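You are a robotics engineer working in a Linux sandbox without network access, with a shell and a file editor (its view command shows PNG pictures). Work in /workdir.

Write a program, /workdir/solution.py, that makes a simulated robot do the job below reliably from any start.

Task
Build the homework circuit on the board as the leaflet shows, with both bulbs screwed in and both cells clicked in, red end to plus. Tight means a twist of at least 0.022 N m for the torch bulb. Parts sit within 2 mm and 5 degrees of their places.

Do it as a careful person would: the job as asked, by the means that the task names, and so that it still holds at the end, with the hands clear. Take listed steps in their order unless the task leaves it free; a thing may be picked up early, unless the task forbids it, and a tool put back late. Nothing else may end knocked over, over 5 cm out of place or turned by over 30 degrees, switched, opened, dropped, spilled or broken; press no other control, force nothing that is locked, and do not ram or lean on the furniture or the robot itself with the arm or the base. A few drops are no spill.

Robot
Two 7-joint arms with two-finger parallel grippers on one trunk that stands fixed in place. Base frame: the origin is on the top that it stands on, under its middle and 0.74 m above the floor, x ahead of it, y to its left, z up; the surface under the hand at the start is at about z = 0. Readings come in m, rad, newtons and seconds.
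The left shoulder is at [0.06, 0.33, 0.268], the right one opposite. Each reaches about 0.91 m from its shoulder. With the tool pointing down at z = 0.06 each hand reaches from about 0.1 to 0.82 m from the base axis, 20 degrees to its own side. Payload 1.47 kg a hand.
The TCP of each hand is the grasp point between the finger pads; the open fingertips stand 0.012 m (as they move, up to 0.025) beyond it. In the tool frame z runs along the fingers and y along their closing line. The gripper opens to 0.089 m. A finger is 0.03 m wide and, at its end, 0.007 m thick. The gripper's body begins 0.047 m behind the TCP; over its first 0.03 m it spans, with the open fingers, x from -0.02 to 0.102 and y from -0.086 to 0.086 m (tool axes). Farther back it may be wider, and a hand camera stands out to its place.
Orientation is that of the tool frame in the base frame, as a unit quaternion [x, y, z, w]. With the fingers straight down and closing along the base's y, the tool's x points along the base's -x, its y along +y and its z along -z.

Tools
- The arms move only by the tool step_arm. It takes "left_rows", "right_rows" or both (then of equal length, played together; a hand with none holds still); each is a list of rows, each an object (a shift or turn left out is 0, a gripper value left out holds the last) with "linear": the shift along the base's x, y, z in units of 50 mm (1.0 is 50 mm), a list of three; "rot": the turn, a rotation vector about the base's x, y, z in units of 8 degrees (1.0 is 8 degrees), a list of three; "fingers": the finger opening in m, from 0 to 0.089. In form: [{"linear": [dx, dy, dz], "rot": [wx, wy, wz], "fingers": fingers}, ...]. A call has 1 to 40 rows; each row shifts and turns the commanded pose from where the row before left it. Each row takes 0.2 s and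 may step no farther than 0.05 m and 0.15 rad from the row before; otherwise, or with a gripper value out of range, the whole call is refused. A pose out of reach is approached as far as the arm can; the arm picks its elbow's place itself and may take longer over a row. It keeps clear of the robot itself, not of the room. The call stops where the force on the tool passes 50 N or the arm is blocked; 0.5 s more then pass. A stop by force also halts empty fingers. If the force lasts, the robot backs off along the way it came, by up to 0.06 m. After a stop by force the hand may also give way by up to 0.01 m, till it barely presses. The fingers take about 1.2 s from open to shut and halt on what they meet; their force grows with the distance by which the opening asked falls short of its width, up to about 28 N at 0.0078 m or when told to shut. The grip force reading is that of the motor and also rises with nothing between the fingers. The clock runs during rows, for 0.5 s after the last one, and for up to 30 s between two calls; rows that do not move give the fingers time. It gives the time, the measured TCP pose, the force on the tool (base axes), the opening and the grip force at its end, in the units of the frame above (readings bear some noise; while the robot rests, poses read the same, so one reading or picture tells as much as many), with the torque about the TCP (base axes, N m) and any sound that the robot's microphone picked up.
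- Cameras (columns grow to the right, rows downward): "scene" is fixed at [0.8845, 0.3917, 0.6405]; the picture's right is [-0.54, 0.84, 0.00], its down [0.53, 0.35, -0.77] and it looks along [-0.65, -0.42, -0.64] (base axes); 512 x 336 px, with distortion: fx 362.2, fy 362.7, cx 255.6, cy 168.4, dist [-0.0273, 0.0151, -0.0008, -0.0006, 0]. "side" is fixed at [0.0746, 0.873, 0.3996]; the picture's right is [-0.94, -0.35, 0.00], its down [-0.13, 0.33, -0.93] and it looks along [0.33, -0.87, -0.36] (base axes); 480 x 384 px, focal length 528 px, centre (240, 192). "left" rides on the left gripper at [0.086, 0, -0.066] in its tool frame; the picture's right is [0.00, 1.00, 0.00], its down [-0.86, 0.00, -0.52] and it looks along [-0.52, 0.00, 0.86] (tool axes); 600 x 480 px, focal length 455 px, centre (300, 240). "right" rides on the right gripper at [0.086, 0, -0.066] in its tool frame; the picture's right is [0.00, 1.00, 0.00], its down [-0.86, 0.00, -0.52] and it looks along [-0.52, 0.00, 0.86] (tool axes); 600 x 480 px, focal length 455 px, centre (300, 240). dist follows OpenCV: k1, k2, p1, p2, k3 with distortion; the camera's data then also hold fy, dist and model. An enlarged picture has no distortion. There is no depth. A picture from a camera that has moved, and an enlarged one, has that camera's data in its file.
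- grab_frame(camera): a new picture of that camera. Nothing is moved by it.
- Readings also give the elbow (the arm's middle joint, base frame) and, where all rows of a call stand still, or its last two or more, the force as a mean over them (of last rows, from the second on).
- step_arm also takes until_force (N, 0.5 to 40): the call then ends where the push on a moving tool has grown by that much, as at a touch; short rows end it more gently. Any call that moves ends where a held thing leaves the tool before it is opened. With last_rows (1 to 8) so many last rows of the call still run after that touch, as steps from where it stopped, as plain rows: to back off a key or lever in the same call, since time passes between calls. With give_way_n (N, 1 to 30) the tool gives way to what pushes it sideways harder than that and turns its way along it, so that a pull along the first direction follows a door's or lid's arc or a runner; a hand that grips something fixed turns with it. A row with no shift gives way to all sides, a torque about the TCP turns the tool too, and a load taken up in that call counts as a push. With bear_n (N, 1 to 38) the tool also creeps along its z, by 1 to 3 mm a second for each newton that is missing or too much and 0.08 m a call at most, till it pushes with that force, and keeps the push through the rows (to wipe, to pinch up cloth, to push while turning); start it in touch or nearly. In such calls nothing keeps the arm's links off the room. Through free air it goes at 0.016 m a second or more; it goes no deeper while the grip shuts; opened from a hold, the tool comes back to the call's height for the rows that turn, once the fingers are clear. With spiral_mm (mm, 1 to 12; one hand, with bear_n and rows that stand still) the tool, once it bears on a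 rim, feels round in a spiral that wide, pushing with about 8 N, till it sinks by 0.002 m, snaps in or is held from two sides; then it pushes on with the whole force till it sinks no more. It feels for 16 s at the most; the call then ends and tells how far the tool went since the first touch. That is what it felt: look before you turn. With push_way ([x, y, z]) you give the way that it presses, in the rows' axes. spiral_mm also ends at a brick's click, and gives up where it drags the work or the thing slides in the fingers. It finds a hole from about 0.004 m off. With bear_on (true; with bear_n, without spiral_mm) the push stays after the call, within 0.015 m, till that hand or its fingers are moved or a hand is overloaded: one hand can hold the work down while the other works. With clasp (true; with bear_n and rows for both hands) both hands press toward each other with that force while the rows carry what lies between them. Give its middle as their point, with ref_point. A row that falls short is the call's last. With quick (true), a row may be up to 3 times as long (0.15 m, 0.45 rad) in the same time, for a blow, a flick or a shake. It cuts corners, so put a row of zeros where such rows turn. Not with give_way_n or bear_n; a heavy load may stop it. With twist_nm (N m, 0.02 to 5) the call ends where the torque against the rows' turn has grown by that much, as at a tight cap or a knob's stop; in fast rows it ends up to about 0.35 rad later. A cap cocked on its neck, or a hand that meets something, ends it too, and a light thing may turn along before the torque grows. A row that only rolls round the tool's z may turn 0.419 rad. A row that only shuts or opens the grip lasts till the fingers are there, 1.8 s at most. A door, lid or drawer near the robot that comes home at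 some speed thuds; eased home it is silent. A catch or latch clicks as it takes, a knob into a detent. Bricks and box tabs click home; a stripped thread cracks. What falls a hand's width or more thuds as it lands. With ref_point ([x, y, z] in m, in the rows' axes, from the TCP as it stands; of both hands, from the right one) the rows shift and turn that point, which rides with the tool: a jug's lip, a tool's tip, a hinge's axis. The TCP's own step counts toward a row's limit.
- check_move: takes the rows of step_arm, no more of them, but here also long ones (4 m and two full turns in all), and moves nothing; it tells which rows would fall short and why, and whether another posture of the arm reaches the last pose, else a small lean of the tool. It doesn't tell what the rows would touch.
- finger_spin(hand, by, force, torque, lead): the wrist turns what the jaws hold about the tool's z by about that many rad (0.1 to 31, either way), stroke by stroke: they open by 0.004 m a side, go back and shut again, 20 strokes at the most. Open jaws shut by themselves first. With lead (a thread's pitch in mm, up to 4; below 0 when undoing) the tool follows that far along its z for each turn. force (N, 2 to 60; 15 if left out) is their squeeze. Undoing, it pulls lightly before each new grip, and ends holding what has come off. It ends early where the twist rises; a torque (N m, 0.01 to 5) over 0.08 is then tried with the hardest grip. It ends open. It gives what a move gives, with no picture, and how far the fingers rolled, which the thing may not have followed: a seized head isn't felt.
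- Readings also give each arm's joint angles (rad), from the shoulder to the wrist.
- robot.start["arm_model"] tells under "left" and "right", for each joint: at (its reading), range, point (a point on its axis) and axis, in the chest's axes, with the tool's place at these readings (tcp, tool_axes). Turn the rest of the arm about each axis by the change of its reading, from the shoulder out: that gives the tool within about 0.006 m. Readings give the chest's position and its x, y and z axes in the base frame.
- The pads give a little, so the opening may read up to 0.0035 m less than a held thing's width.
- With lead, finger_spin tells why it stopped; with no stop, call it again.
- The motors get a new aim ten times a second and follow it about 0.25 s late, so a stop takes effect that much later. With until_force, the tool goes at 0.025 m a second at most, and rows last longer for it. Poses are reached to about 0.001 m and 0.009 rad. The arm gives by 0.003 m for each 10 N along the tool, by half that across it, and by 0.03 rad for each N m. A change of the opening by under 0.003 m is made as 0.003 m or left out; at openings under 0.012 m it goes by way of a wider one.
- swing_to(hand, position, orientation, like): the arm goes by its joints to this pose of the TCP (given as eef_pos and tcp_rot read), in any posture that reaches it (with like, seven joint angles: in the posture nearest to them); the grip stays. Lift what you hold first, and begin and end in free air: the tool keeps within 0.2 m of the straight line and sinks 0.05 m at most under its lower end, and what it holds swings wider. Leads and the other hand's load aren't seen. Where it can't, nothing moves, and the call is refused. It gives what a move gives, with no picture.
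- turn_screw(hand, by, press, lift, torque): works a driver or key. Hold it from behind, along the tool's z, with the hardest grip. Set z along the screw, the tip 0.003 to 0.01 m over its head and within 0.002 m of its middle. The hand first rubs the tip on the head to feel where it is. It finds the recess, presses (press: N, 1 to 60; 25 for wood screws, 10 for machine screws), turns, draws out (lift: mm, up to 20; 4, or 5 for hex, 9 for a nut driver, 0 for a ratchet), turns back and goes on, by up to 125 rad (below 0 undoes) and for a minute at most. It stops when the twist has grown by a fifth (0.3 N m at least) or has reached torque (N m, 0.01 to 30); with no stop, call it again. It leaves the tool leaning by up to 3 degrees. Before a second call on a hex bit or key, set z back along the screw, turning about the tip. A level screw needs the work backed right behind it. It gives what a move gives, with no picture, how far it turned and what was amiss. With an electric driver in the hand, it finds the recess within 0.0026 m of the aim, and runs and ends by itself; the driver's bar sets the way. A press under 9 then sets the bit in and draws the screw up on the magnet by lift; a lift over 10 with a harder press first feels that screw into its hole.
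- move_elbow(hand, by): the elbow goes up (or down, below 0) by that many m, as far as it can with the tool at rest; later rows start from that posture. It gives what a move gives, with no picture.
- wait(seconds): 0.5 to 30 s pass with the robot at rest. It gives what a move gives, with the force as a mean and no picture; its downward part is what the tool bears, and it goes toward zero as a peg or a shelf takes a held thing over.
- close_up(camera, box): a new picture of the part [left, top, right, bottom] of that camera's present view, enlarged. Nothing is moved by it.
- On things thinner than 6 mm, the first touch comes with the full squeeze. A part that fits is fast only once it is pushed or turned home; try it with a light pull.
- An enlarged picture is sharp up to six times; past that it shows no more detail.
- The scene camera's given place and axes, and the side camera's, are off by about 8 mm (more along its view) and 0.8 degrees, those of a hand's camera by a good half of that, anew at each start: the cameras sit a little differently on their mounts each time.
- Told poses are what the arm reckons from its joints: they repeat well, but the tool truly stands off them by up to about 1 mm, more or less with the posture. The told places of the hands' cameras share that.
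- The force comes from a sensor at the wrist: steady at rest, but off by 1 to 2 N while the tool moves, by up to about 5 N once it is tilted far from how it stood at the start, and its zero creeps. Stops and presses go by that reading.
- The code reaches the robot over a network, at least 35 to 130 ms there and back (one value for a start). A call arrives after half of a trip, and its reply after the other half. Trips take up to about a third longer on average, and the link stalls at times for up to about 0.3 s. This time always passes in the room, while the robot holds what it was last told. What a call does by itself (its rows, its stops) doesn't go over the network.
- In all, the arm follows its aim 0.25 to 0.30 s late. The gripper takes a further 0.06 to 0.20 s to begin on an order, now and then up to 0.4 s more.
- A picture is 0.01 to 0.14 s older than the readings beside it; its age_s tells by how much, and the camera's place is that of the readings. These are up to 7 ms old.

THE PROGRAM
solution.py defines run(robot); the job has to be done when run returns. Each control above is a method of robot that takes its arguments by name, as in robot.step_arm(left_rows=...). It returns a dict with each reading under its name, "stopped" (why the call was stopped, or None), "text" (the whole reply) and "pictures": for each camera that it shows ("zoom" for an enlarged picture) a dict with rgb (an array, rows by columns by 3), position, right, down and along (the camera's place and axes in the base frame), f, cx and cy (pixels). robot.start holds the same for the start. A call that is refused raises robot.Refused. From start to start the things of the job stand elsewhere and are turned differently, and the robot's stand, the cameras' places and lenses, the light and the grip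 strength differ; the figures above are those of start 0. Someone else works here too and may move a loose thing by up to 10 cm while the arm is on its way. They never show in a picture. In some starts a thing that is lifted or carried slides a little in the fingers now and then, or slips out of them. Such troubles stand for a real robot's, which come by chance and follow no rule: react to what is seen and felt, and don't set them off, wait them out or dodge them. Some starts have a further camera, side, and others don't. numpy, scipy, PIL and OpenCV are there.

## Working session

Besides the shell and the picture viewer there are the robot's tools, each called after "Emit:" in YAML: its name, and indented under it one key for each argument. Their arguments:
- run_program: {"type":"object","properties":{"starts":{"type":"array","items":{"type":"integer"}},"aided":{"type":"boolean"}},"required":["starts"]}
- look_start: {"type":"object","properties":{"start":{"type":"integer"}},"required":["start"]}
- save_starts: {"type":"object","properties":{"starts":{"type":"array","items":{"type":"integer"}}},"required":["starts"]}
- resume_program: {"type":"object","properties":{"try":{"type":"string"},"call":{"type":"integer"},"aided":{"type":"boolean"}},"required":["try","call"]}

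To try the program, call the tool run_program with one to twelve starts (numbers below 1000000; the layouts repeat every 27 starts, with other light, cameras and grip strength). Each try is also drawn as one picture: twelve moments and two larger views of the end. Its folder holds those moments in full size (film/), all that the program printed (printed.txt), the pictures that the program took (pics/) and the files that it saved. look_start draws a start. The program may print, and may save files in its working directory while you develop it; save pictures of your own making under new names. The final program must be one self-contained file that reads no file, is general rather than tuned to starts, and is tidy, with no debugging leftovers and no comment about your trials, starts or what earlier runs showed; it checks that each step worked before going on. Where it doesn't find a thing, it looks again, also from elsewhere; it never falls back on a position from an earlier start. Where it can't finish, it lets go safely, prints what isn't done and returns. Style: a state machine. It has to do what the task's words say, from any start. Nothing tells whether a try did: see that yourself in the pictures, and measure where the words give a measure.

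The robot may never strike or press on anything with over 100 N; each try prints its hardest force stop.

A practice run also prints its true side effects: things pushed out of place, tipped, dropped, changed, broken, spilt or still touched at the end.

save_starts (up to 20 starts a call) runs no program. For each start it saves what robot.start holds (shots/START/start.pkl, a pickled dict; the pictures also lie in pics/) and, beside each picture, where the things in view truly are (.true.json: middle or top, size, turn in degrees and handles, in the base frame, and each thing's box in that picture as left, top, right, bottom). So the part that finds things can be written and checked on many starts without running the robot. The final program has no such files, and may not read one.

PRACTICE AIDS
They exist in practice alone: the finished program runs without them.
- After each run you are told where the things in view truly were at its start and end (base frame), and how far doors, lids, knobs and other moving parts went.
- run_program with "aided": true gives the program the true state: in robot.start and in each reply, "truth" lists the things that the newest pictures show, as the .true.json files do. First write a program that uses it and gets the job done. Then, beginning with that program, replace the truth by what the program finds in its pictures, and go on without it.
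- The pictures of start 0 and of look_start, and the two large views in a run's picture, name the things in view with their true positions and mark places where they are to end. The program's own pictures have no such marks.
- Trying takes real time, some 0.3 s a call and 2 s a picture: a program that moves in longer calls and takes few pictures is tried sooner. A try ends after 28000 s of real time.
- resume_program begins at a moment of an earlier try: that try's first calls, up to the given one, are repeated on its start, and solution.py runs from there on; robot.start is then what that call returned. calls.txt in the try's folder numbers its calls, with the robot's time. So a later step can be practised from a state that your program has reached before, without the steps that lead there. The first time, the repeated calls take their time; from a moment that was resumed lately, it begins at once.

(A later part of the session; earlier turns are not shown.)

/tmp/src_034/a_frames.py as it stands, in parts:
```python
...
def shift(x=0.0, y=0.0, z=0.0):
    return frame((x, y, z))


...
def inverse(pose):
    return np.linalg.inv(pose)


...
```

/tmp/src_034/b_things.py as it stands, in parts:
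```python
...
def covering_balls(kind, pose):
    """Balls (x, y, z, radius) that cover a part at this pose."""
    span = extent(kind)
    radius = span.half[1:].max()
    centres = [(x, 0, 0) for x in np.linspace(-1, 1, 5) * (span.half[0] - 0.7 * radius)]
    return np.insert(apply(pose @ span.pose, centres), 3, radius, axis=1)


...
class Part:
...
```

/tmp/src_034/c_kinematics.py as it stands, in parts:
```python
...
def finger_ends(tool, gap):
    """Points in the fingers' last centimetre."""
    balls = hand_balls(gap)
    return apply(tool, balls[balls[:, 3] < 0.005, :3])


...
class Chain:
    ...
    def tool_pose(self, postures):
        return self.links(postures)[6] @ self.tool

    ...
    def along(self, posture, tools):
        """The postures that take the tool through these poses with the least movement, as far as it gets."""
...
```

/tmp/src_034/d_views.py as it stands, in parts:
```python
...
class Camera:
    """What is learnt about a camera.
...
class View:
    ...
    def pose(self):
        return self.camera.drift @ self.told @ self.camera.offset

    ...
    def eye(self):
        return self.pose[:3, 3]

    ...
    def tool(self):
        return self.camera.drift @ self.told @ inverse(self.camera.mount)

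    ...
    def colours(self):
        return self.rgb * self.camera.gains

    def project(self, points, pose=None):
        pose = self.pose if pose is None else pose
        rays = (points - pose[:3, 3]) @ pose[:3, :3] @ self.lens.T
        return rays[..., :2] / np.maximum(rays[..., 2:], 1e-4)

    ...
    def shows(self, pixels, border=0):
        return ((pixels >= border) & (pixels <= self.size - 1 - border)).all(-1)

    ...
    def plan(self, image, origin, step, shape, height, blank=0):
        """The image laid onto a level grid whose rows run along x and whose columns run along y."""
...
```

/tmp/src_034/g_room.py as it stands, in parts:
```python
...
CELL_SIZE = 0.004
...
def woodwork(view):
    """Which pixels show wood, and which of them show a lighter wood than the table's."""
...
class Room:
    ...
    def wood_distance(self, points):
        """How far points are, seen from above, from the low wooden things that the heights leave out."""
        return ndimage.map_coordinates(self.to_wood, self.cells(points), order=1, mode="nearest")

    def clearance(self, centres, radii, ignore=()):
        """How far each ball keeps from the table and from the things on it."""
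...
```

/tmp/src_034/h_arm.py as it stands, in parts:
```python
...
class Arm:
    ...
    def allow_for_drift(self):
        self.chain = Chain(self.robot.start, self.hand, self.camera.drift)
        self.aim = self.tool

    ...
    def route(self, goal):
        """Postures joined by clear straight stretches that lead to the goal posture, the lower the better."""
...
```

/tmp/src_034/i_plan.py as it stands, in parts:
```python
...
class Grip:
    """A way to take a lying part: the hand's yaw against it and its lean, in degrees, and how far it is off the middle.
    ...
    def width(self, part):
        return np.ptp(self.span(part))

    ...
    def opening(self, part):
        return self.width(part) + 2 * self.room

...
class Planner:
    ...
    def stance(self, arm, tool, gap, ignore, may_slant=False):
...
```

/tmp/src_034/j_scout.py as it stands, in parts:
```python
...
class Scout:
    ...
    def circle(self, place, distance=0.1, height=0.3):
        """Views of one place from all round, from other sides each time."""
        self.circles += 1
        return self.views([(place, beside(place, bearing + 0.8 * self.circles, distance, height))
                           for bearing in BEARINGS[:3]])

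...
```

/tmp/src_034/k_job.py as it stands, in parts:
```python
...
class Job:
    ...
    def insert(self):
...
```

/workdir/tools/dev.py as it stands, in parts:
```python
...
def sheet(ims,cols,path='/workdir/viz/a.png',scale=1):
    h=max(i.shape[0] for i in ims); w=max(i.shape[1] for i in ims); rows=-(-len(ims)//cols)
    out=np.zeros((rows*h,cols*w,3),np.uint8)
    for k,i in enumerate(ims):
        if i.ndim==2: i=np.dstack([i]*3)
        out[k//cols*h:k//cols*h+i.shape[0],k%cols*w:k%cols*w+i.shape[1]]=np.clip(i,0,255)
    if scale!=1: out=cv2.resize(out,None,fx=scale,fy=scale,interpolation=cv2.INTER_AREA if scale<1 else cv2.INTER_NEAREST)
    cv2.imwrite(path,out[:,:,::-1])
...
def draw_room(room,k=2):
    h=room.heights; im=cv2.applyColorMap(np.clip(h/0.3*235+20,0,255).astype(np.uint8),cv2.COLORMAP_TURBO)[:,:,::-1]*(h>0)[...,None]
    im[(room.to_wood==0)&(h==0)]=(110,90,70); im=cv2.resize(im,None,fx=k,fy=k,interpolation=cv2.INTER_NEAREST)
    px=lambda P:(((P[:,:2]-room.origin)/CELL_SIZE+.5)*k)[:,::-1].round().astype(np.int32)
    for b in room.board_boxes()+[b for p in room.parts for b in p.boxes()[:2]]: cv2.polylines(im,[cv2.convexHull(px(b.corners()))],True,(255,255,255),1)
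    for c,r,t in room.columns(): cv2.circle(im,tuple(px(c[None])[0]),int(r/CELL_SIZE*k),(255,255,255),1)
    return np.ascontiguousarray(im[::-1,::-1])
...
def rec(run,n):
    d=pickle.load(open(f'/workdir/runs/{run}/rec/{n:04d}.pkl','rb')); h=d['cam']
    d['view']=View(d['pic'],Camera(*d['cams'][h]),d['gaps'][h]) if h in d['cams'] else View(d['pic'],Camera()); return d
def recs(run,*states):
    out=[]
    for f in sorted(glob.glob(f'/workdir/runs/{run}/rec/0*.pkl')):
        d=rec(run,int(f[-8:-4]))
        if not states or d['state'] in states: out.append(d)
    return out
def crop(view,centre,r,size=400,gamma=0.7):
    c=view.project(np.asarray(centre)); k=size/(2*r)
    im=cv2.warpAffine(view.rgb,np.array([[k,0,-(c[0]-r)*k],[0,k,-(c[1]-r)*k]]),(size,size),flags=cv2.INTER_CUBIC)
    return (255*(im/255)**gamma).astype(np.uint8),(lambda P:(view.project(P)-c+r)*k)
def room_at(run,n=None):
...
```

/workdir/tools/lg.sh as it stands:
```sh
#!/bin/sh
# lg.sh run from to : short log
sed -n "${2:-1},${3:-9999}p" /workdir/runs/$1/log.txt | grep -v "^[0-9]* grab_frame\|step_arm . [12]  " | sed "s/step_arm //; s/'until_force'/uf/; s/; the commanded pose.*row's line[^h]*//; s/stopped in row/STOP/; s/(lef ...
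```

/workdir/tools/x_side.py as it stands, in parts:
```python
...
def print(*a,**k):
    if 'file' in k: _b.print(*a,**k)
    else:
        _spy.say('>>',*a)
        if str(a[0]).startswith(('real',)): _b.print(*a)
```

View /workdir/runs/034_start140/film.png

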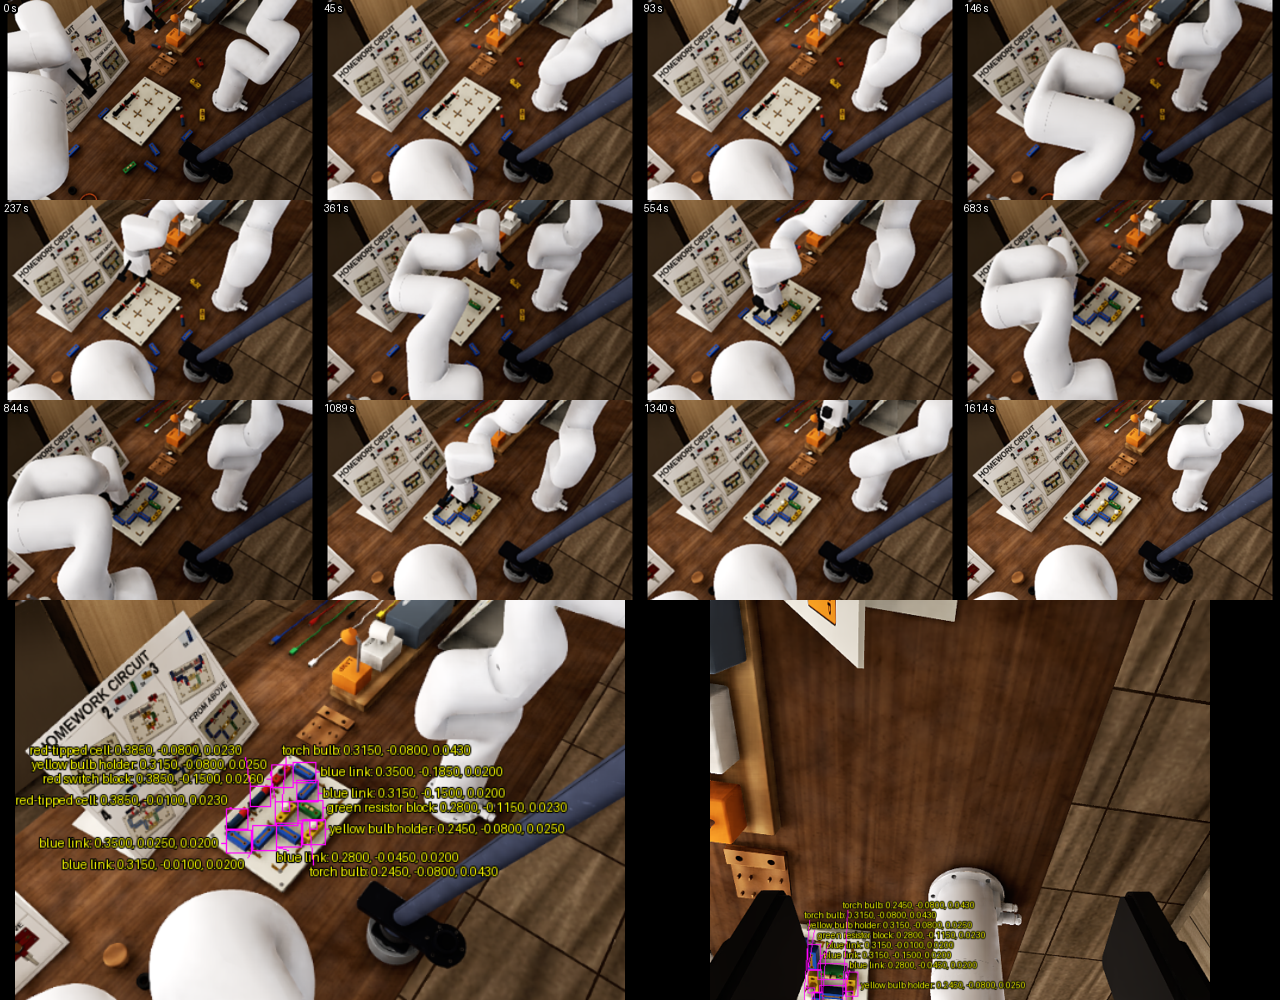

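```bash
cd /workdir && W=190 tools/lg.sh 034_start140 679 800 | grep -v "board share"; echo ------; W=190 tools/lg.sh 034_start141 264 312
```

```text
== approach t=1162 bulb right G(0, 36, 0.0, room=0.0028) TABLE cost 5.5 [ 0.409 -0.402  0.007] -> [ 0.46  -0.14   0.008]
700 swing r [ 0.39  -0.213  0.095] self [0.183, 0.216] dq 0.15
   part bulb hits 46/46 sure 1.00 moved [-0.5  0.2  0. ] [ 0.  -0.   0.4]
== grasp t=1171
705 r 15 {uf: 4.0} [0.411, -0.3996, 0.0411] F [-0.3, 1.0, 0.3] gap 0.0221 0.0 STOP 13 forcehe tool got
>> the fingers did not get hold of the bulb
708 r 7  [0.4107, -0.3995, 0.0967] F [-0.2, -0.1, -0.5] gap 0.0223 0.1 
== search t=1178
   height bulb None
== choose t=1209
== approach t=1214 bulb right G(210, -12, 0.0, room=0.0028) TABLE cost 6.3 [ 0.408 -0.402  0.007] -> [ 0.46  -0.2    0.008]
   part bulb hits 45/45 sure 1.00 moved [-0.3  0.5  0. ] [ 0.  -0.   0.1]
== grasp t=1222
744 r 15 {uf: 4.0} [0.4095, -0.4015, 0.0456] F [-0.5, -0.1, 0.7] gap 0.0283 0.1 STOP 12 forcehe tool got
>> the fingers did not get hold of the bulb
747 r 7  [0.4098, -0.4023, 0.1005] F [-0.2, 0.2, -0.3] gap 0.0283 0.0 
== search t=1228
   height bulb None
== choose t=1263
== approach t=1274 bulb right G(180, -36, 0.0, room=0.0028) TABLE cost 6.8 [ 0.408 -0.402  0.007] -> [ 0.46  -0.14   0.008]
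   part bulb hits 43/45 sure 0.96 moved [0.  0.4 0. ] [-0.  -0.   0.4]
== grasp t=1289
784 r 15 {uf: 4.0} [0.4109, -0.3991, 0.0402] F [0.1, 0.6, 0.7] gap 0.0208 0.2 STOP 14 forcehe tool got
>> the fingers did not get hold of the bulb
787 r 7  [0.4104, -0.3992, 0.0954] F [-0.6, 0.1, -0.2] gap 0.0208 0.1 
== search t=1296
   height bulb None
== choose t=1325
== approach t=1337 bulb right G(15, 50, 0.0, room=0.0028) TABLE cost 6.9 [ 0.408 -0.402  0.007] -> [ 0.46  -0.14   0.008]
   part bulb hits 47/47 sure 1.00 moved [-0.3  0.3  0. ] [-0.  -0.   0.1]
== grasp t=1351
824 r 15 {uf: 4.0} [0.4138, -0.3932, 0.0314] F [-0.6, 0.3, 0.6] gap 0.024 0.3 STOP 15 forcehe tool got
>> the fingers did not get hold of the bulb
827 r 7  [0.4136, -0.3933, 0.0868] F [-0.5, 0.0, 0.1] gap 0.024 0.0 
== search t=1357
   height bulb None
854 swing r [ 0.438 -0.419  0.258] self [0.182, 0.281] dq 0.10
== choose t=1391
== approach t=1404 bulb right G(225, -12, -0.004, room=0.0028) TABLE cost 7.5 [ 0.408 -0.402  0.007] -> [ 0.46  -0.2    0.008]
   part bulb hits 43/45 sure 0.96 moved [-0.6  0.2  0. ] [-0.  -0.   0.2]
== grasp t=1421
866 r 15 {uf: 4.0} [0.4111, -0.3976, 0.0289] F [0.0, 0.4, 0.2] gap 0.0324 0.0 
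871 r 7  [0.411, -0.3975, 0.084] F [0.1, 0.3, -0.1] gap 0.0264 27.7 
== carry t=1432
== lay_down t=1437
874 r 13 {uf: 4.0} [0.4609, -0.2063, 0.0398] F [-0.1, 0.5, 0.2] gap 0.0168 18.1 
875 r 16 {uf: 4.0} [0.461, -0.2064, 0.0307] F [0.0, 0.2, 0.4] gap 0.0168 17.5 STOP 13 forcehe tool got
------
== approach t=542 link left G(180, -15, 0.0, room=0.0045) slot cost 1.2 [0.445 0.374 0.011] -> [0.316 0.09  0.02 ]
318 swing r [ 0.53  -0.408  0.322] self [0.183, 0.283] dq 0.25
   part link hits 84/89 sure 0.94 moved [-0.  -0.3 -1.8] [ 0.1 -0.7 -0.4]
== grasp t=560
328 l 15 {uf: 4.0} [0.4458, 0.3729, 0.0313] F [-0.1, 0.4, 0.8] gap 0.0273 0.0 
333 l 7  [0.4458, 0.373, 0.0866] F [0.0, 0.5, 0.1] gap 0.0181 23.7 
== carry t=571
334 swing l [0.295 0.305 0.068] self [0.145, 0.198] dq 0.18
335 swing l [0.329 0.211 0.076] self [0.183, 0.204] dq 0.40
336 swing l [0.33  0.152 0.085] self [0.183, 0.207] dq 0.31
337 swing l [0.325 0.121 0.091] self [0.183, 0.207] dq 0.31
338 swing l [0.321 0.104 0.094] self [0.183, 0.207] dq 0.31
339 swing l [0.319 0.096 0.096] self [0.183, 0.207] dq 0.31
340 swing l [0.318 0.092 0.097] self [0.183, 0.207] dq 0.31
341 swing l [0.317 0.089 0.098] self [0.183, 0.206] dq 0.31
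342 swing l [0.316 0.089 0.098] self [0.183, 0.206] dq 0.31
>> carry: the left arm does not keep to its route
== recover t=584
== carry t=585
344 swing l [0.316 0.088 0.098] self [0.183, 0.206] dq 0.31
345 swing l [0.316 0.088 0.098] self [0.183, 0.206] dq 0.31
346 swing l [0.316 0.088 0.098] self [0.183, 0.206] dq 0.31
347 swing l [0.316 0.088 0.098] self [0.183, 0.206] dq 0.31
348 swing l [0.316 0.088 0.098] self [0.183, 0.206] dq 0.31
349 swing l [0.316 0.088 0.098] self [0.183, 0.206] dq 0.31
350 swing l [0.316 0.088 0.098] self [0.183, 0.206] dq 0.31
351 swing l [0.316 0.088 0.098] self [0.183, 0.206] dq 0.31
>> carry: the left arm does not keep to its route
== recover t=595
== put_aside t=596
== carry t=597
== lay_down t=602
355 l 13 {uf: 4.0} [0.4465, 0.373, 0.041] F [-0.4, 0.1, 0.1] gap 0.0181 23.8 
356 l 16 {uf: 4.0} [0.4466, 0.3728, 0.0314] F [-0.3, 0.1, 0.9] gap 0.0181 24.4 STOP 14 forcehe tool got
359 l 7  [0.4461, 0.3727, 0.0864] F [-0.4, 0.4, 0.3] gap 0.0273 0.0 
== choose t=614
== approach t=616 link left G(180, 0, 0.006, room=0.0045) slot cost 1.2 [0.445 0.373 0.009] -> [0.316 0.09  0.02 ]
```

```bash
cd /workdir && cat src/c_kinematics.py; W=190 tools/lg.sh 034_start135 505 545 | grep -v "board share"
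```

```text
# ---------------------------------------------------------------------------------------------------------------------
# Kinematics
# ---------------------------------------------------------------------------------------------------------------------

TOOL_DOWN = turn(y=np.pi)
CAMERA_MOUNT = shift(0.0865, 0, -0.0661) @ turn(z=90 * DEG) @ turn(x=-31.14 * DEG)
WIDE_OPEN = 0.089

# Balls (x, y, z from the shoulder, radius) over the right arm's second to sixth link in the zero posture.
# The left arm is its mirror image.
LINK_BALLS = (
    [(0, 0, 0, 0.055), (0, 0.045, 0, 0.052), (0, 0.085, 0, 0.053), (0, 0.088, 0.06, 0.05), (0, 0.085, 0.125, 0.052),
     (0, 0.04, 0.125, 0.05), (0, 0, 0.125, 0.05), (0, 0, 0.18, 0.048)],
    [(0.008, 0, 0.235, 0.05), (0.052, 0.025, 0.293, 0.05), (0.052, -0.02, 0.293, 0.05)],
    [(0.052, -0.072, 0.293, 0.05), (0.015, -0.072, 0.34, 0.048), (-0.025, -0.07, 0.38, 0.05),
     (-0.025, -0.025, 0.38, 0.048), (-0.025, 0.01, 0.38, 0.046), (-0.025, 0, 0.43, 0.046)],
    [(-0.025, 0, 0.475, 0.045), (-0.025, -0.015, 0.525, 0.045), (-0.025, -0.045, 0.58, 0.042),
     (-0.025, -0.045, 0.636, 0.046)],
    [(-0.025, 0.02, 0.636, 0.047), (-0.065, 0, 0.636, 0.046)])
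UPPER_ARM, LOWER_ARM = slice(0, 8), slice(19, None)


def fingertip(gap):
    """How far the fingertips stand beyond the TCP."""
    return np.interp(gap, (0, 0.018, 0.032, 0.05, 0.089), (0.0246, 0.0252, 0.0248, 0.023, 0.0123))


def finger_boxes(gap):
    tip = fingertip(gap)
    steps = ((tip, tip - 0.012, 0.007), (tip - 0.012, tip - 0.04, 0.013), (tip - 0.04, tip - 0.075, 0.022))
    return [Box.between((-0.0155, side * gap / 2, far), (0.0155, side * (gap / 2 + thick), near))
            for side in (-1, 1) for far, near, thick in steps]


def hand_balls(gap):
    """The hand as balls (x, y, z, radius) in the tool frame."""
    tip = fingertip(gap)
    knuckle = np.array([gap / 2 + 0.009, tip - 0.047])
    crank = np.array([0.04 + 0.36 * gap, -0.04 - 0.3 * gap])
    balls = []
    for side in (-1, 1):
        balls += [(x, side * (gap / 2 + 0.0035), tip - z, 0.0035)
                  for x in (-0.0125, -0.006, 0, 0.006, 0.0125) for z in (0.003, 0.01)]
        balls += [(x, side * (gap / 2 + 0.0065), tip - z, 0.0065)
                  for x in (-0.0095, 0, 0.0095) for z in (0.018, 0.028, 0.038)]
        balls += [(x, side * y, z, 0.012) for x in (-0.007, 0.007) for y, z in np.linspace(knuckle, crank, 4)]
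        balls += [(0, side * 0.026, z, radius) for z, radius in ((-0.072, 0.028), (-0.1, 0.031), (-0.13, 0.035))]
    balls += [(0, 0, z, 0.043) for z in (-0.155, -0.185, -0.215, -0.25, -0.28)]
    balls += [(-0.04, 0, -0.09, 0.021), (-0.04, 0, -0.108, 0.021)]
    balls += [(0.095, 0, -0.079, 0.022), (0.072, 0, -0.095, 0.018), (0.048, 0, -0.11, 0.018)]
    return np.array(balls)


def finger_ends(tool, gap):
    """Points in the fingers' last centimetre."""
    balls = hand_balls(gap)
    return apply(tool, balls[balls[:, 3] < 0.005, :3])


def guard_balls(gap):
    """The coarser balls by which the robot keeps its hand off the arms' bases."""
    pairs = ((gap / 2 - 0.002, 0.0136, 0.019), (0.048 + 0.25 * gap, -0.046, 0.013))
    return np.array([(0, side * y, z, radius) for side in (-1, 1) for y, z, radius in pairs]
                    + [(0.077, 0, -0.0845, 0.032), (0.01, 0, -0.113, 0.068)])


def angle_about(axis, a, b):
    """The turn about the axis that takes direction a toward direction b."""
    return np.arctan2(np.cross(a, b) @ axis, (a * b).sum(-1) - (a @ axis) * (b @ axis))


def two_turns(outer, inner, a, b, sign):
    """The turns about two axes at right angles that take vector a to vector b."""
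    along_outer, along_inner = b @ outer, a @ inner
    rest = (a * a).sum(-1) - along_outer ** 2 - along_inner ** 2
    across = sign * np.sqrt(np.where(rest >= 0, rest, np.nan))
    middle = (along_outer[:, None] * outer + along_inner[:, None] * inner
              + across[:, None] * np.cross(outer, inner))
    return angle_about(outer, middle, b), angle_about(inner, a, middle)


def crossing(point_a, axis_a, point_b, axis_b):
    along = np.linalg.lstsq(np.stack([axis_a, -axis_b], 1), point_b - point_a, rcond=None)[0]
    return point_a + along[0] * axis_a


class Chain:
    """The seven joints of one arm, reckoned from the posture in which they all read zero."""

    def __init__(self, start, hand, drift):
        model = start["arm_model"][hand]
        chest = drift @ frame(start["chest position"], np.array(start["chest axes"]).T)
        self.low, self.high = np.array(model["range"]).T
        self.set_axes(apply(chest, model["point"]), unit(np.array(model["axis"]) @ chest[:3, :3].T))
        back = self.links(-np.array(model["at"]))
        self.tool = back[6] @ chest @ frame(model["tcp"], np.array(model["tool_axes"]).T)
        self.set_axes(apply(back, self.points[:, None])[:, 0], (back[:, :3, :3] @ self.axes[..., None])[..., 0])
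        self.shoulder = crossing(self.points[0], self.axes[0], self.points[1], self.axes[1])
        self.wrist = crossing(self.points[4], self.axes[4], self.points[5], self.axes[5])
        self.elbow = self.points[3] + self.axes[3] * ((self.shoulder - self.points[3]) @ self.axes[3])
        self.link_balls = [np.array(balls) * (1, -np.sign(self.shoulder[1]), 1, 1) for balls in LINK_BALLS]

    def set_axes(self, points, axes):
        self.points, self.axes = points, axes
        self.twists = np.zeros((7, 4, 4))
        self.twists[:, :3, :3] = np.cross(np.eye(3), axes[:, None])
        self.twists[:, :3, 3] = np.cross(points, axes)

    def joint(self, index, angle):
        twist, angle = self.twists[index], np.asarray(angle)[..., None, None]
        return np.eye(4) + np.sin(angle) * twist + (1 - np.cos(angle)) * (twist @ twist)

    def links(self, postures):
        """How each link has moved from the zero posture; the first index is the link."""
        return np.array(list(itertools.accumulate((self.joint(i, postures[..., i]) for i in range(7)), np.matmul)))

    def tool_pose(self, postures):
        return self.links(postures)[6] @ self.tool

    def postures(self, tool):
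        """The postures that give this tool pose, in steps of the last joint."""
        rolls = np.arange(-170, 171, 5) * DEG
        roll = np.tile(rolls, 4)
        wrist_sign = np.repeat((1, -1, 1, -1), len(rolls))
        shoulder_sign = np.repeat((1, 1, -1, -1), len(rolls))
        sixth = tool @ inverse(self.tool) @ self.joint(6, -roll)
        span = apply(inverse(sixth), [self.shoulder])[:, 0] - self.wrist
        upper, fore = self.shoulder - self.elbow, self.wrist - self.elbow
        cosine = (upper @ upper + fore @ fore - (span * span).sum(-1)) / (2 * np.sqrt((upper @ upper) * (fore @ fore)))
        bend = angle_about(self.axes[3], fore, upper) - np.arccos(np.where(abs(cosine) <= 1, cosine, np.nan))
        target = apply(self.joint(3, -bend), [self.shoulder])[:, 0] - self.wrist
        q5, q6 = two_turns(self.axes[4], self.axes[5], span, target, wrist_sign)
        third = (sixth @ self.joint(5, -q6) @ self.joint(4, -q5) @ self.joint(3, -bend))[:, :3, :3]
        q1, q2 = two_turns(self.axes[0], self.axes[1], np.tile(self.axes[2], (len(roll), 1)), third @ self.axes[2],
                           shoulder_sign)
        rest = (self.joint(1, -q2) @ self.joint(0, -q1))[:, :3, :3] @ third
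        q3 = angle_about(self.axes[2], self.axes[1], rest @ self.axes[1])
        found = (np.stack([q1, q2, q3, bend, q5, q6, roll], 1) - self.low) % (2 * np.pi) + self.low
        return found[self.allows(found)]

    def allows(self, postures):
        return ((postures > self.low + 0.06) & (postures < self.high - 0.06)).all(-1)

    def along(self, posture, tools):
        """The postures that take the tool through these poses with the least movement, as far as it gets."""
        found = [posture]
        for tool in tools:
            for _ in range(4):
                links = self.links(posture)
                now = links[6] @ self.tool
                miss = np.append((tool - now)[:3, 3], rotation_vector(tool @ inverse(now)))
                axes = (links[:, :3, :3] @ self.axes[..., None])[..., 0]
                levers = now[:3, 3] - apply(links, self.points[:, None])[:, 0]
                posture = posture + np.linalg.lstsq(np.hstack([np.cross(axes, levers), axes]).T, miss, rcond=None)[0]
            if abs(miss).max() > 0.001 or abs(posture - found[-1]).max() > 0.7 or not self.allows(posture):
                break
            found.append(posture)
        return np.array(found)

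    def strain(self, postures):
        """How awkward postures are: twisted, stretched or near a joint's stop."""
        room = np.minimum(postures - self.low, self.high - postures)
        return (0.5 * postures[..., 2] ** 2 + 0.25 * postures[..., 4] ** 2
                + 12 * (np.maximum(0.45 - room, 0) ** 2).sum(-1) + 6 * np.maximum(1.0 - postures[..., 3], 0) ** 2
                + np.maximum(-postures[..., 5], 0))

    def balls(self, postures, in_hand):
        """Centres and radii of balls that cover the moving links and what rides on the tool."""
        links = self.links(postures)
        centres = [apply(link, balls[:, :3] + self.shoulder) for link, balls in zip(links[1:], self.link_balls)]
        centres.append(apply(links[6] @ self.tool, in_hand[:, :3]))
        return np.concatenate(centres, -2), np.concatenate([*self.link_balls, in_hand])[:, 3]


518 l 7  [0.4666, -0.142, 0.0834] F [-0.5, 0.2, -0.1] gap 0.0293 16.2 
== carry t=803
== lay_down t=806
521 l 13 {uf: 4.0} [0.4517, -0.0303, 0.0392] F [-0.5, 0.4, 0.5] gap 0.0293 16.3 
522 l 15 {uf: 4.0} [0.4517, -0.0303, 0.0285] F [-0.8, 0.5, 0.8] gap 0.0293 16.3 STOP 14 forcehe tool got
525 l 7  [0.4509, -0.0302, 0.0832] F [-0.3, 0.3, 0.5] gap 0.0385 0.1 
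== choose t=818
== approach t=819 bulb left G(180, 50, 0.0, room=0.0045) slot cost 2.2 [ 0.46  -0.041  0.008] -> [0.315 0.019 0.048]
   part bulb hits 8/48 sure 0.02 moved [-1.7 -0.7  0. ] [-0.   0.  -0.9]
>> the bulb is not where it was
== search t=830
535 swing l [0.582 0.335 0.394] self [0.181, 0.314] dq 0.11
540 swing r [ 0.55  -0.309  0.287] self [0.183, 0.265] dq 0.12
   height bulb None
== choose t=874
== approach t=874 bulb left G(180, 50, 0.0, room=0.0045) slot cost 3.4 [ 0.454 -0.039  0.007] -> [0.315 0.019 0.048]
   part bulb hits 48/48 sure 1.00 moved [-0.4  0.5  0. ] [ 0.  -0.  -0.1]
== grasp t=888
```

```bash
cd /workdir && cat > /tmp/b1.py <<'E'
import sys; sys.path.insert(0,'/workdir/tools')
from dev import *
run='034_start140'
R=[r for r in recs(run,'approach') if r['part'][0]=='bulb' and r['part'][1][1,3]<-.39]
room=room_at(run,R[0]['n']); ims=[]
for r in R:
    v=r['view']; p=Part(*r['part']); g=Grip(*r['grip']); im,px=crop(v,p.pose[:3,3],130,400,0.7)
    tips=finger_ends(g.tool(p),g.opening(p)); print(r['n'],g,np.round(g.tool(p)[:3,3],4),'wood',np.round(room.wood_distance(tips).min()*1000,1),'tips z',np.round([tips[:,2].min(),tips[:,2].max()],4))
    for q in px(tips): cv2.circle(im,tuple(q.astype(int)),2,(0,255,0),-1)
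    t2=tips.copy(); t2[:,2]=.018
    for q in px(t2): cv2.circle(im,tuple(q.astype(int)),1,(255,0,255),-1)
    ims.append(im)
m=draw_room(room,6); c=((np.array([.409,-.402])-room.origin)/CELL_SIZE+.5)*6; c=(np.array(m.shape[:2])-c).astype(int)
ims.append(m[c[0]-200:c[0]+200,c[1]-200:c[1]+200])
sheet(ims,3)
E
python /tmp/b1.py
```

```text
703 Grip(yaw=0, lean=36, offset=0.0, shallow=False, room=0.0028) [ 0.411 -0.399  0.03 ] wood 2.9 tips z [0.005 0.025]
742 Grip(yaw=210, lean=-12, offset=0.0, shallow=False, room=0.0028) [ 0.41  -0.402  0.029] wood 10.0 tips z [0.005 0.017]
782 Grip(yaw=180, lean=-36, offset=0.0, shallow=False, room=0.0028) [ 0.411 -0.399  0.03 ] wood 2.7 tips z [0.005 0.025]
822 Grip(yaw=15, lean=50, offset=0.0, shallow=False, room=0.0028) [ 0.413 -0.394  0.029] wood 8.1 tips z [0.005 0.029]
864 Grip(yaw=225, lean=-12, offset=-0.004, shallow=False, room=0.0028) [ 0.411 -0.397  0.029] wood 11.7 tips z [0.005 0.017]
```

View /workdir/viz/a.png

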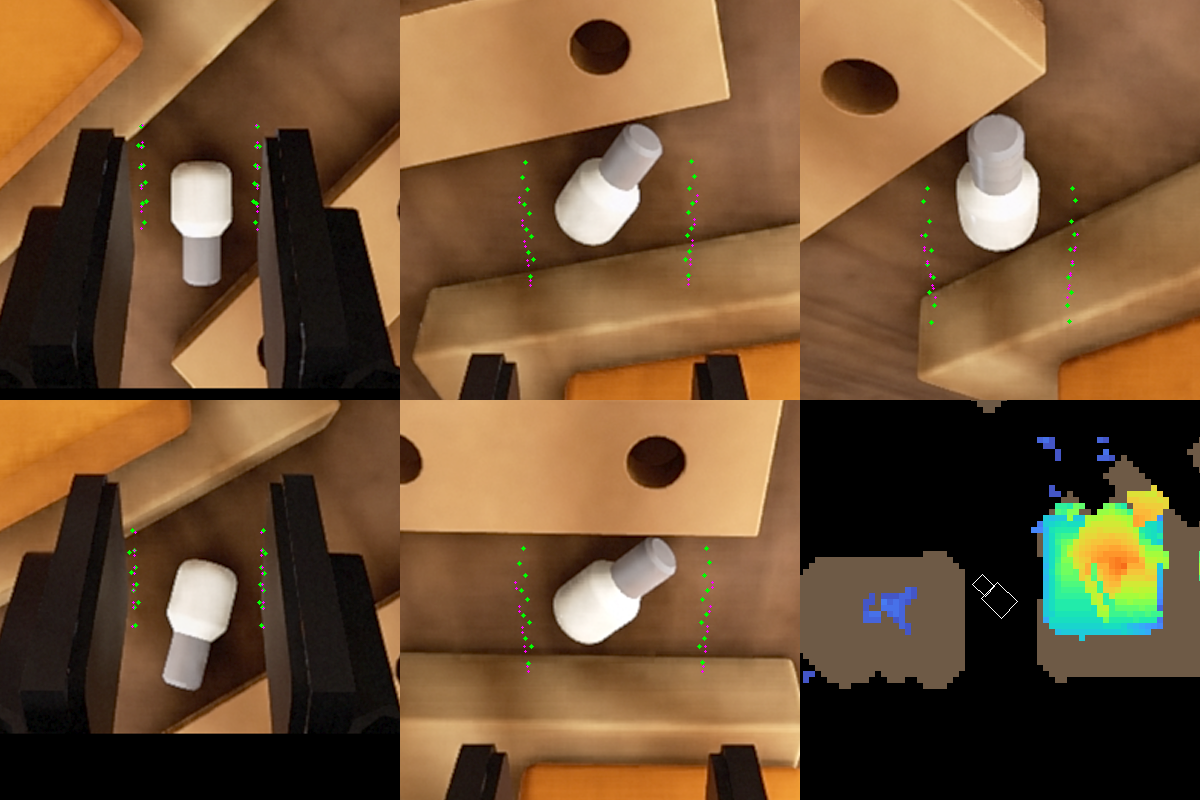

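```bash
cd /workdir && cat > /tmp/b2.py <<'E'
import sys; sys.path.insert(0,'/workdir/tools')
from dev import *
run='034_start140'; c=np.array([.409,-.405,0.008]); ims=[]
A=recs(run,'approach')[0]; cams={h:Camera(*c_) for h,c_ in A['cams'].items()}
V=[View(r['pic'],cams[r['cam']],r['gaps'][r['cam']]) for r in recs(run,'survey')]; V=[v for v in V if v.eye[2]>.3 and v.shows(v.project(c),20)]
S=[r['view'] for r in recs(run,'search')][:6]; print(len(V),len(S))
for v in V[:6]+S:
    w,l=woodwork(v); o=c[:2]-0.07; g=lambda im:v.plan(im,o,0.0005,(280,280),0.008)[::-1,::-1]
    ims+= [(255*(g(v.rgb)/255)**.7), g((w*100+l*155).astype(np.uint8))]
sheet(ims,6)
E
python /tmp/b2.py
```

```text
6 6
```

View /workdir/viz/a.png

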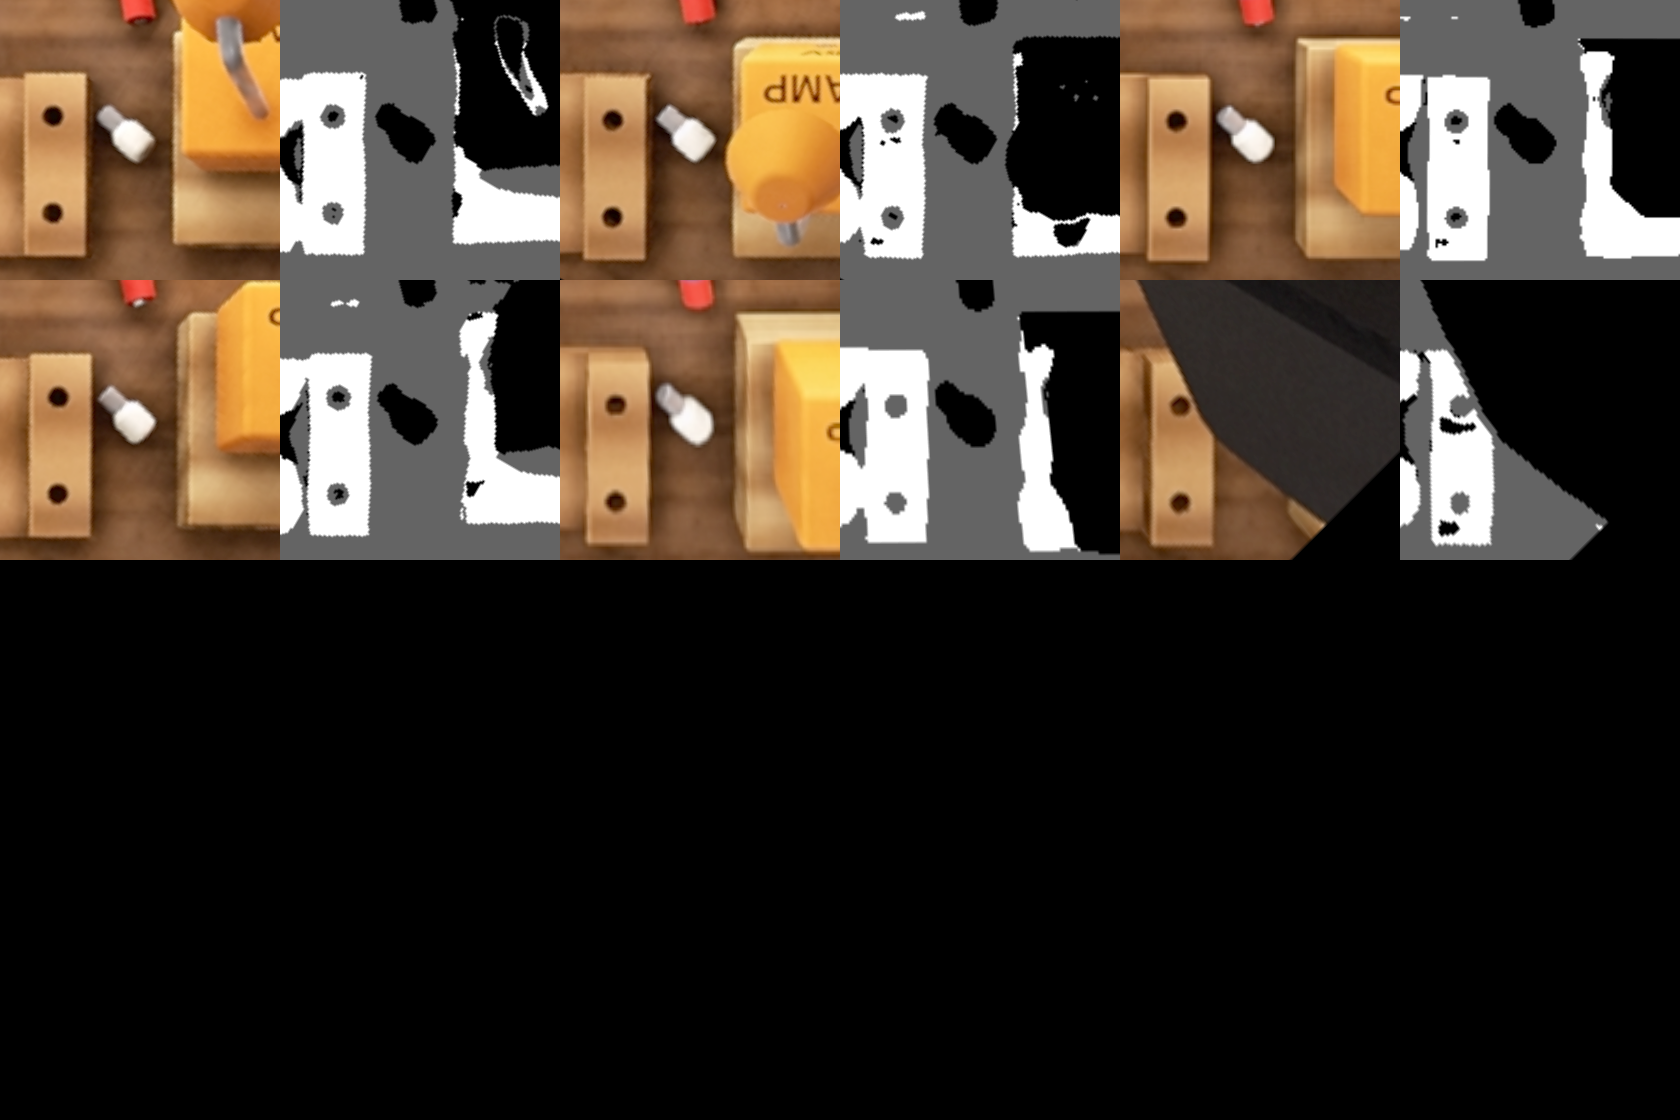

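```bash
cd /workdir && cat > /tmp/b3.py <<'E'
import sys; sys.path.insert(0,'/workdir/tools')
from dev import *
for run,y0 in (('034_start140',-.1),('034_start137',0),('034_start141',0),('034_start136',.4)):
    c=np.array([.40,y0-.325,0.008])
    A=recs(run,'approach')[0]; cams={h:Camera(*c_) for h,c_ in A['cams'].items()}
    V=[View(r['pic'],cams[r['cam']],r['gaps'][r['cam']]) for r in recs(run,'survey')]; V=[v for v in V if v.eye[2]>.3 and v.shows(v.project(c),20)]
    print(run)
    for v in V[:5]:
        C=cv2.GaussianBlur(v.colours(),None,1.0); H=cv2.cvtColor(C,cv2.COLOR_RGB2HSV); w,l=woodwork(v)
        P=c+np.outer(np.arange(0.012,-0.0161,-0.002),(0,1,0)); q=np.round(v.project(P)).astype(int); q=q[v.shows(q)]
        print(' eye dy %.2f'%(v.eye[1]-c[1]),' '.join('%2d/%.1f%s'%(H[b,a,0]-np.median(H[...,0][w]),H[b,a,2]/np.median(H[...,2][w]),'-wL'[int(w[b,a])+int(l[b,a])]) for a,b in q))
E
python /tmp/b3.py
```

```text
034_start140
 eye dy -0.10 -2/0.4w  0/0.5w  0/0.5w  1/0.6w  5/1.0w  6/1.7L  6/1.9L  4/1.9L  2/1.9-  0/1.8-  0/1.9-  0/1.9-  0/1.9-  0/1.9-  0/1.9-
 eye dy -0.10 -4/0.3w  0/0.4w  0/0.6w  8/1.9- 10/2.4- 11/2.6- 12/2.6- 12/2.6- 12/2.6- 12/2.6- 13/2.6- 13/2.6- 13/2.6- 13/2.6- 12/2.6-
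 eye dy 0.12 -1/0.4w -1/0.4w -1/0.4w  0/0.4w  2/0.5w  3/0.7w  5/1.3w  6/1.5L  7/1.8L  7/1.9L  5/1.9L  5/1.8L  4/1.7L  4/1.6L  3/1.7L
 eye dy 0.13 -1/0.5w  0/0.5w  0/0.5w  0/0.5w  0/0.6w  3/0.8w  5/1.1w  6/1.6w  7/1.7L  8/2.1L  6/1.9L  5/1.9L  5/1.8L  5/1.7L  4/1.7L
 eye dy 0.12  0/0.6w  0/0.5w  0/0.5w  0/0.5w  1/0.6w  4/1.0w  5/1.5L  6/1.6L  9/2.0L  9/2.1L  8/2.0L  6/1.9L  5/1.7L  4/1.7L  3/1.7-
034_start137
 eye dy -0.09  0/0.8w  0/0.8w  0/0.8w  3/0.8w  8/1.5-  8/2.0L  5/2.0L  3/2.0L  3/2.0-  1/2.0-  1/2.0-  1/2.0-  1/2.0-  1/2.0-  1/2.0-
 eye dy -0.10 -1/0.7w  0/0.7w  4/0.9w  8/1.5- 11/2.2- 11/2.5- 11/2.5- 12/2.5- 12/2.6- 13/2.6- 13/2.6- 13/2.6- 13/2.6- 12/2.6- 12/2.6-
 eye dy 0.12 -1/0.6w  0/0.6w  0/0.5w  0/0.5w  1/0.6w  3/0.8w  4/1.2w  6/1.5L  8/1.9L  7/1.9L  6/1.9L  5/1.7L  4/1.6L  4/1.5L  2/1.7-
 eye dy 0.12  0/0.7w  0/0.7w  0/0.6w  0/0.6w  2/0.6w  3/0.9w  5/1.4w  5/1.6L  6/1.8L  5/1.9L  4/1.8L  4/1.7L  4/1.5w  4/1.5w  2/1.7-
 eye dy 0.12 -1/0.7w -1/0.7w  0/0.6w  0/0.6w  1/0.6w  3/1.0w  4/1.2w  6/1.6L  9/1.9L  9/2.0L  8/1.9L  7/1.8L  5/1.7L  4/1.6L  3/1.7L
034_start141
 eye dy -0.10  0/0.9w  0/0.8w  0/0.8w  1/0.7w  3/0.8w  5/1.8L  5/2.1L  4/2.0L  2/1.9-  0/1.8-  0/1.8- -1/1.8-  0/1.8-  0/1.8-  0/1.8-
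 eye dy -0.10 -1/0.8w  0/0.7w  1/0.9w  6/2.1-  9/2.6- 10/2.6- 10/2.6- 10/2.7- 11/2.7- 11/2.7- 11/2.7- 12/2.7- 11/2.7- 11/2.7- 11/2.7-
 eye dy 0.12 -1/0.8w -1/0.7w  0/0.6w  0/0.6w  0/0.6w  3/0.9w  4/1.2w  5/1.7L  8/1.9L  9/2.2L  6/2.0L  5/2.0L  4/1.9L  4/1.8L  4/1.7L
 eye dy 0.12  0/0.8w  0/0.8w  0/0.7w -1/0.6w  0/0.6w  2/0.8w  4/1.2w  5/1.7L  7/2.0L  7/2.1L  5/1.9L  4/1.8L  4/1.6w  4/1.5w  3/1.5w
 eye dy 0.12  0/0.8w  0/0.7w -1/0.7w  0/0.7w  1/0.7w  3/0.9w  5/1.5w  5/1.6L  8/1.9L  8/2.1L  7/2.1L  5/1.9L  4/1.8L  4/1.7L  3/1.7L
034_start136
 eye dy -0.10 -1/1.0w  0/1.0w  0/0.9w  0/0.9w  3/1.0w  6/2.0L  5/2.1L  2/2.1L  1/2.2-  0/2.1-  0/2.1-  1/2.2-  1/2.2-  1/2.2-  0/1.9-
 eye dy -0.10  0/0.8w  0/0.7w  0/0.8w  5/1.7-  8/2.3- 11/2.5- 12/2.5- 12/2.5- 13/2.5- 14/2.5- 15/2.5- 15/2.5- 15/2.5- 15/2.5- 15/2.5-
 eye dy 0.13 -1/0.7w  0/0.6w  0/0.5w -1/0.5w  0/0.5w  2/0.8w  5/1.2w  6/1.6w  7/1.8L  8/2.1L  6/2.0L  5/1.9L  4/1.7L  4/1.6L  3/1.6w
 eye dy 0.12  0/0.8w  0/0.8w  0/0.7w -1/0.6w -1/0.5w  3/0.9w  5/1.5w  7/1.7L  8/2.2L  7/2.1L  4/1.9L  3/1.7L  3/1.6w  4/1.5w  2/1.6w
 eye dy 0.12  4/0.3-  6/0.3-  6/0.3- 11/0.2- 16/0.1- 300/0.0- 205/0.0- 90/0.0- 41/0.0- 51/0.0- 45/0.0-  0/0.1- -2/0.1-  9/0.1-  2/0.1-
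```

```bash
cd /workdir && grep -n -B6 "no clear way" runs/034_start1{35,38,40,41,44}/log.txt | grep "==\|>>" | cut -c6-170; cat > /tmp/r1.py <<'E'
import sys; sys.path.insert(0,'/workdir/tools')
from dev import *
def case(run,line):
    L=open(f'/workdir/runs/{run}/log.txt').read().split('\n')[:line]
    n=[int(l.split()[0]) for l in L if 'grab_frame' in l][-1]; d=rec(run,n); room=room_at(run,n)
    for a in room.arms: a.camera=Camera(*d['cams'][a.hand]); a.allow_for_drift()
    return d,room
def setq(a,q,gap): a.reply=dict(a.reply); a.reply[a.hand+'_joint angles']=q; a.reply[a.hand+'_finger_gap']=gap
def carry_case(run,line):
    d,room=case(run,line); arm=[a for a in room.arms if a.hand==d['cam']][0]; pl=Planner(room)
    part=min(room.parts,key=lambda p:np.linalg.norm(p.pose-d['part'][1])); g=Grip(*d['grip'])
    setq(arm,arm.rest,g.opening(part))
    pick=pl.stance(arm,g.tool(part),g.opening(part),(part,),True); hold=inverse(pick.tool)@part.pose
    place=pl.stance(arm,d['goal']@inverse(hold),g.opening(part),(part,))
    q=arm.chain.along(d['postures'][arm.hand],[shift(*s*pick.way)@pick.tool for s in (.25,.5,.75,1)])[-1]
    room.parts.remove(part); arm.load=covering_balls(part.kind,hold); setq(arm,q,g.width(part))
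    return arm,place.hover
if __name__=='__main__':
  for run,line in (('034_start140',138),('034_start140',169),('034_start135',358)):
    arm,goal=carry_case(run,line); print(run,'from',arm.posture,'to',goal,'clear',arm.clearance(np.array([arm.posture,goal])))
    print('  lifts',[np.round(arm.clearance(arm.chain.along(p,np.array([shift(z=0.04*s) for s in range(1,9)])@arm.chain.tool_pose(p))),3) for p in (arm.posture,goal)])
    print('  line',np.round(arm.clearance(np.linspace(arm.posture,goal,20)),3))
    ok=[]
    for k in range(4):
        t0=time.time()
        try: ok.append(len(arm.route(goal)))
        except NoRoute: ok.append(0)
    print('  ',ok,'%.1fs'%(time.time()-t0))
E
python /tmp/r1.py
```

```text
034_start135/log.txt-357-== carry t=615
034_start135/log.txt:358:>> carry: there is no clear way for the arm
034_start135/log.txt-359-== recover t=615
034_start135/log.txt-361-== carry t=617
034_start135/log.txt:362:>> carry: there is no clear way for the arm
034_start138/log.txt-630-== screw t=1185
034_start138/log.txt:633:>> screw: there is no clear way for the arm
034_start140/log.txt-137-== carry t=320
034_start140/log.txt:138:>> carry: there is no clear way for the arm
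034_start140/log.txt-139-== recover t=320
034_start140/log.txt-141-== carry t=322
034_start140/log.txt:142:>> carry: there is no clear way for the arm
034_start140/log.txt-168-== carry t=357
034_start140/log.txt:169:>> carry: there is no clear way for the arm
034_start140/log.txt-170-== recover t=357
034_start140/log.txt-172-== carry t=359
034_start140/log.txt:173:>> carry: there is no clear way for the arm
034_start140/log.txt-185-== choose t=376
034_start140/log.txt-186-== approach t=377 holder right Grip(yaw=0, lean=30, offset=0.0, shallow=False, room=0.0045) slot cost 3.2 [ 0.211 -0.317  0.008] -> [ 0.315 
034_start140/log.txt:189:>> approach: there is no clear way for the arm
034_start140/log.txt-240-== carry t=453
034_start140/log.txt:241:>> carry: there is no clear way for the arm
034_start140/log.txt-242-== recover t=454
034_start140/log.txt-244-== carry t=455
034_start140/log.txt:245:>> carry: there is no clear way for the arm
034_start141/log.txt-165-== choose t=392
034_start141/log.txt-166-== approach t=393 holder left Grip(yaw=180, lean=0, offset=0.0, shallow=False, room=0.0045) slot cost 3.0 [ 0.081 -0.145  0.008] -> [0.245 0
034_start141/log.txt:169:>> approach: there is no clear way for the arm
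034_start144/log.txt-446-== choose t=799
034_start144/log.txt-447-== approach t=802 cell left Grip(yaw=90, lean=-15, offset=0.0, shallow=False, room=0.0045) TABLE cost 1.9 [ 0.065 -0.196  0.007] -> [ 0.24  
034_start144/log.txt:450:>> approach: there is no clear way for the arm
034_start140 from [ 0.596  0.434  0.955  2.202 -0.886  0.615 -1.968] to [ 0.931  0.38   0.153  1.914 -0.202  1.094 -0.378] clear [0.011 0.036]
  lifts [array([ 0.011, -0.007, -0.016, -0.03 ]), array([0.036, 0.036, 0.036, 0.036, 0.036, 0.036, 0.036, 0.036, 0.036])]
  line [ 0.011  0.002 -0.006 -0.012 -0.016 -0.018 -0.017 -0.014 -0.009 -0.003  0.004  0.008  0.008  0.011  0.014  0.017  0.02   0.025  0.033  0.036]
   [0, 3, 0, 3] 0.1s
034_start140 from [ 1.368  0.25   0.157  2.255 -0.394  0.438 -2.298] to [0.755 0.132 0.23  2.376 0.277 0.433 2.308] clear [-0.003  0.04 ]
  lifts [array([-0.003, -0.007, -0.015, -0.029, -0.042, -0.052, -0.039, -0.035, -0.045]), array([0.04 , 0.04 , 0.04 , 0.04 , 0.04 , 0.041, 0.041, 0.041, 0.041])]
  line [-0.003  0.004  0.007  0.003  0.005  0.015  0.018  0.003  0.007  0.03   0.035  0.035  0.035  0.032  0.029  0.028  0.029  0.03   0.034  0.04 ]
   [3, 3, 3, 3] 0.0s
034_start135 from [ 0.88   0.401  0.713  2.177 -0.559  0.447 -2.764] to [0.32  0.07  0.303 2.347 0.162 0.947 0.516] clear [0.006 0.039]
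  lifts [array([ 0.006, -0.003, -0.011]), array([0.039, 0.064, 0.064, 0.064, 0.064, 0.064, 0.064, 0.064, 0.064])]
  line [ 0.006 -0.003 -0.006 -0.003  0.005  0.019  0.029  0.028  0.028  0.017  0.013  0.013  0.007  0.011  0.016  0.024  0.027  0.028  0.029  0.039]
   [0, 0, 0, 0] 0.6s
```

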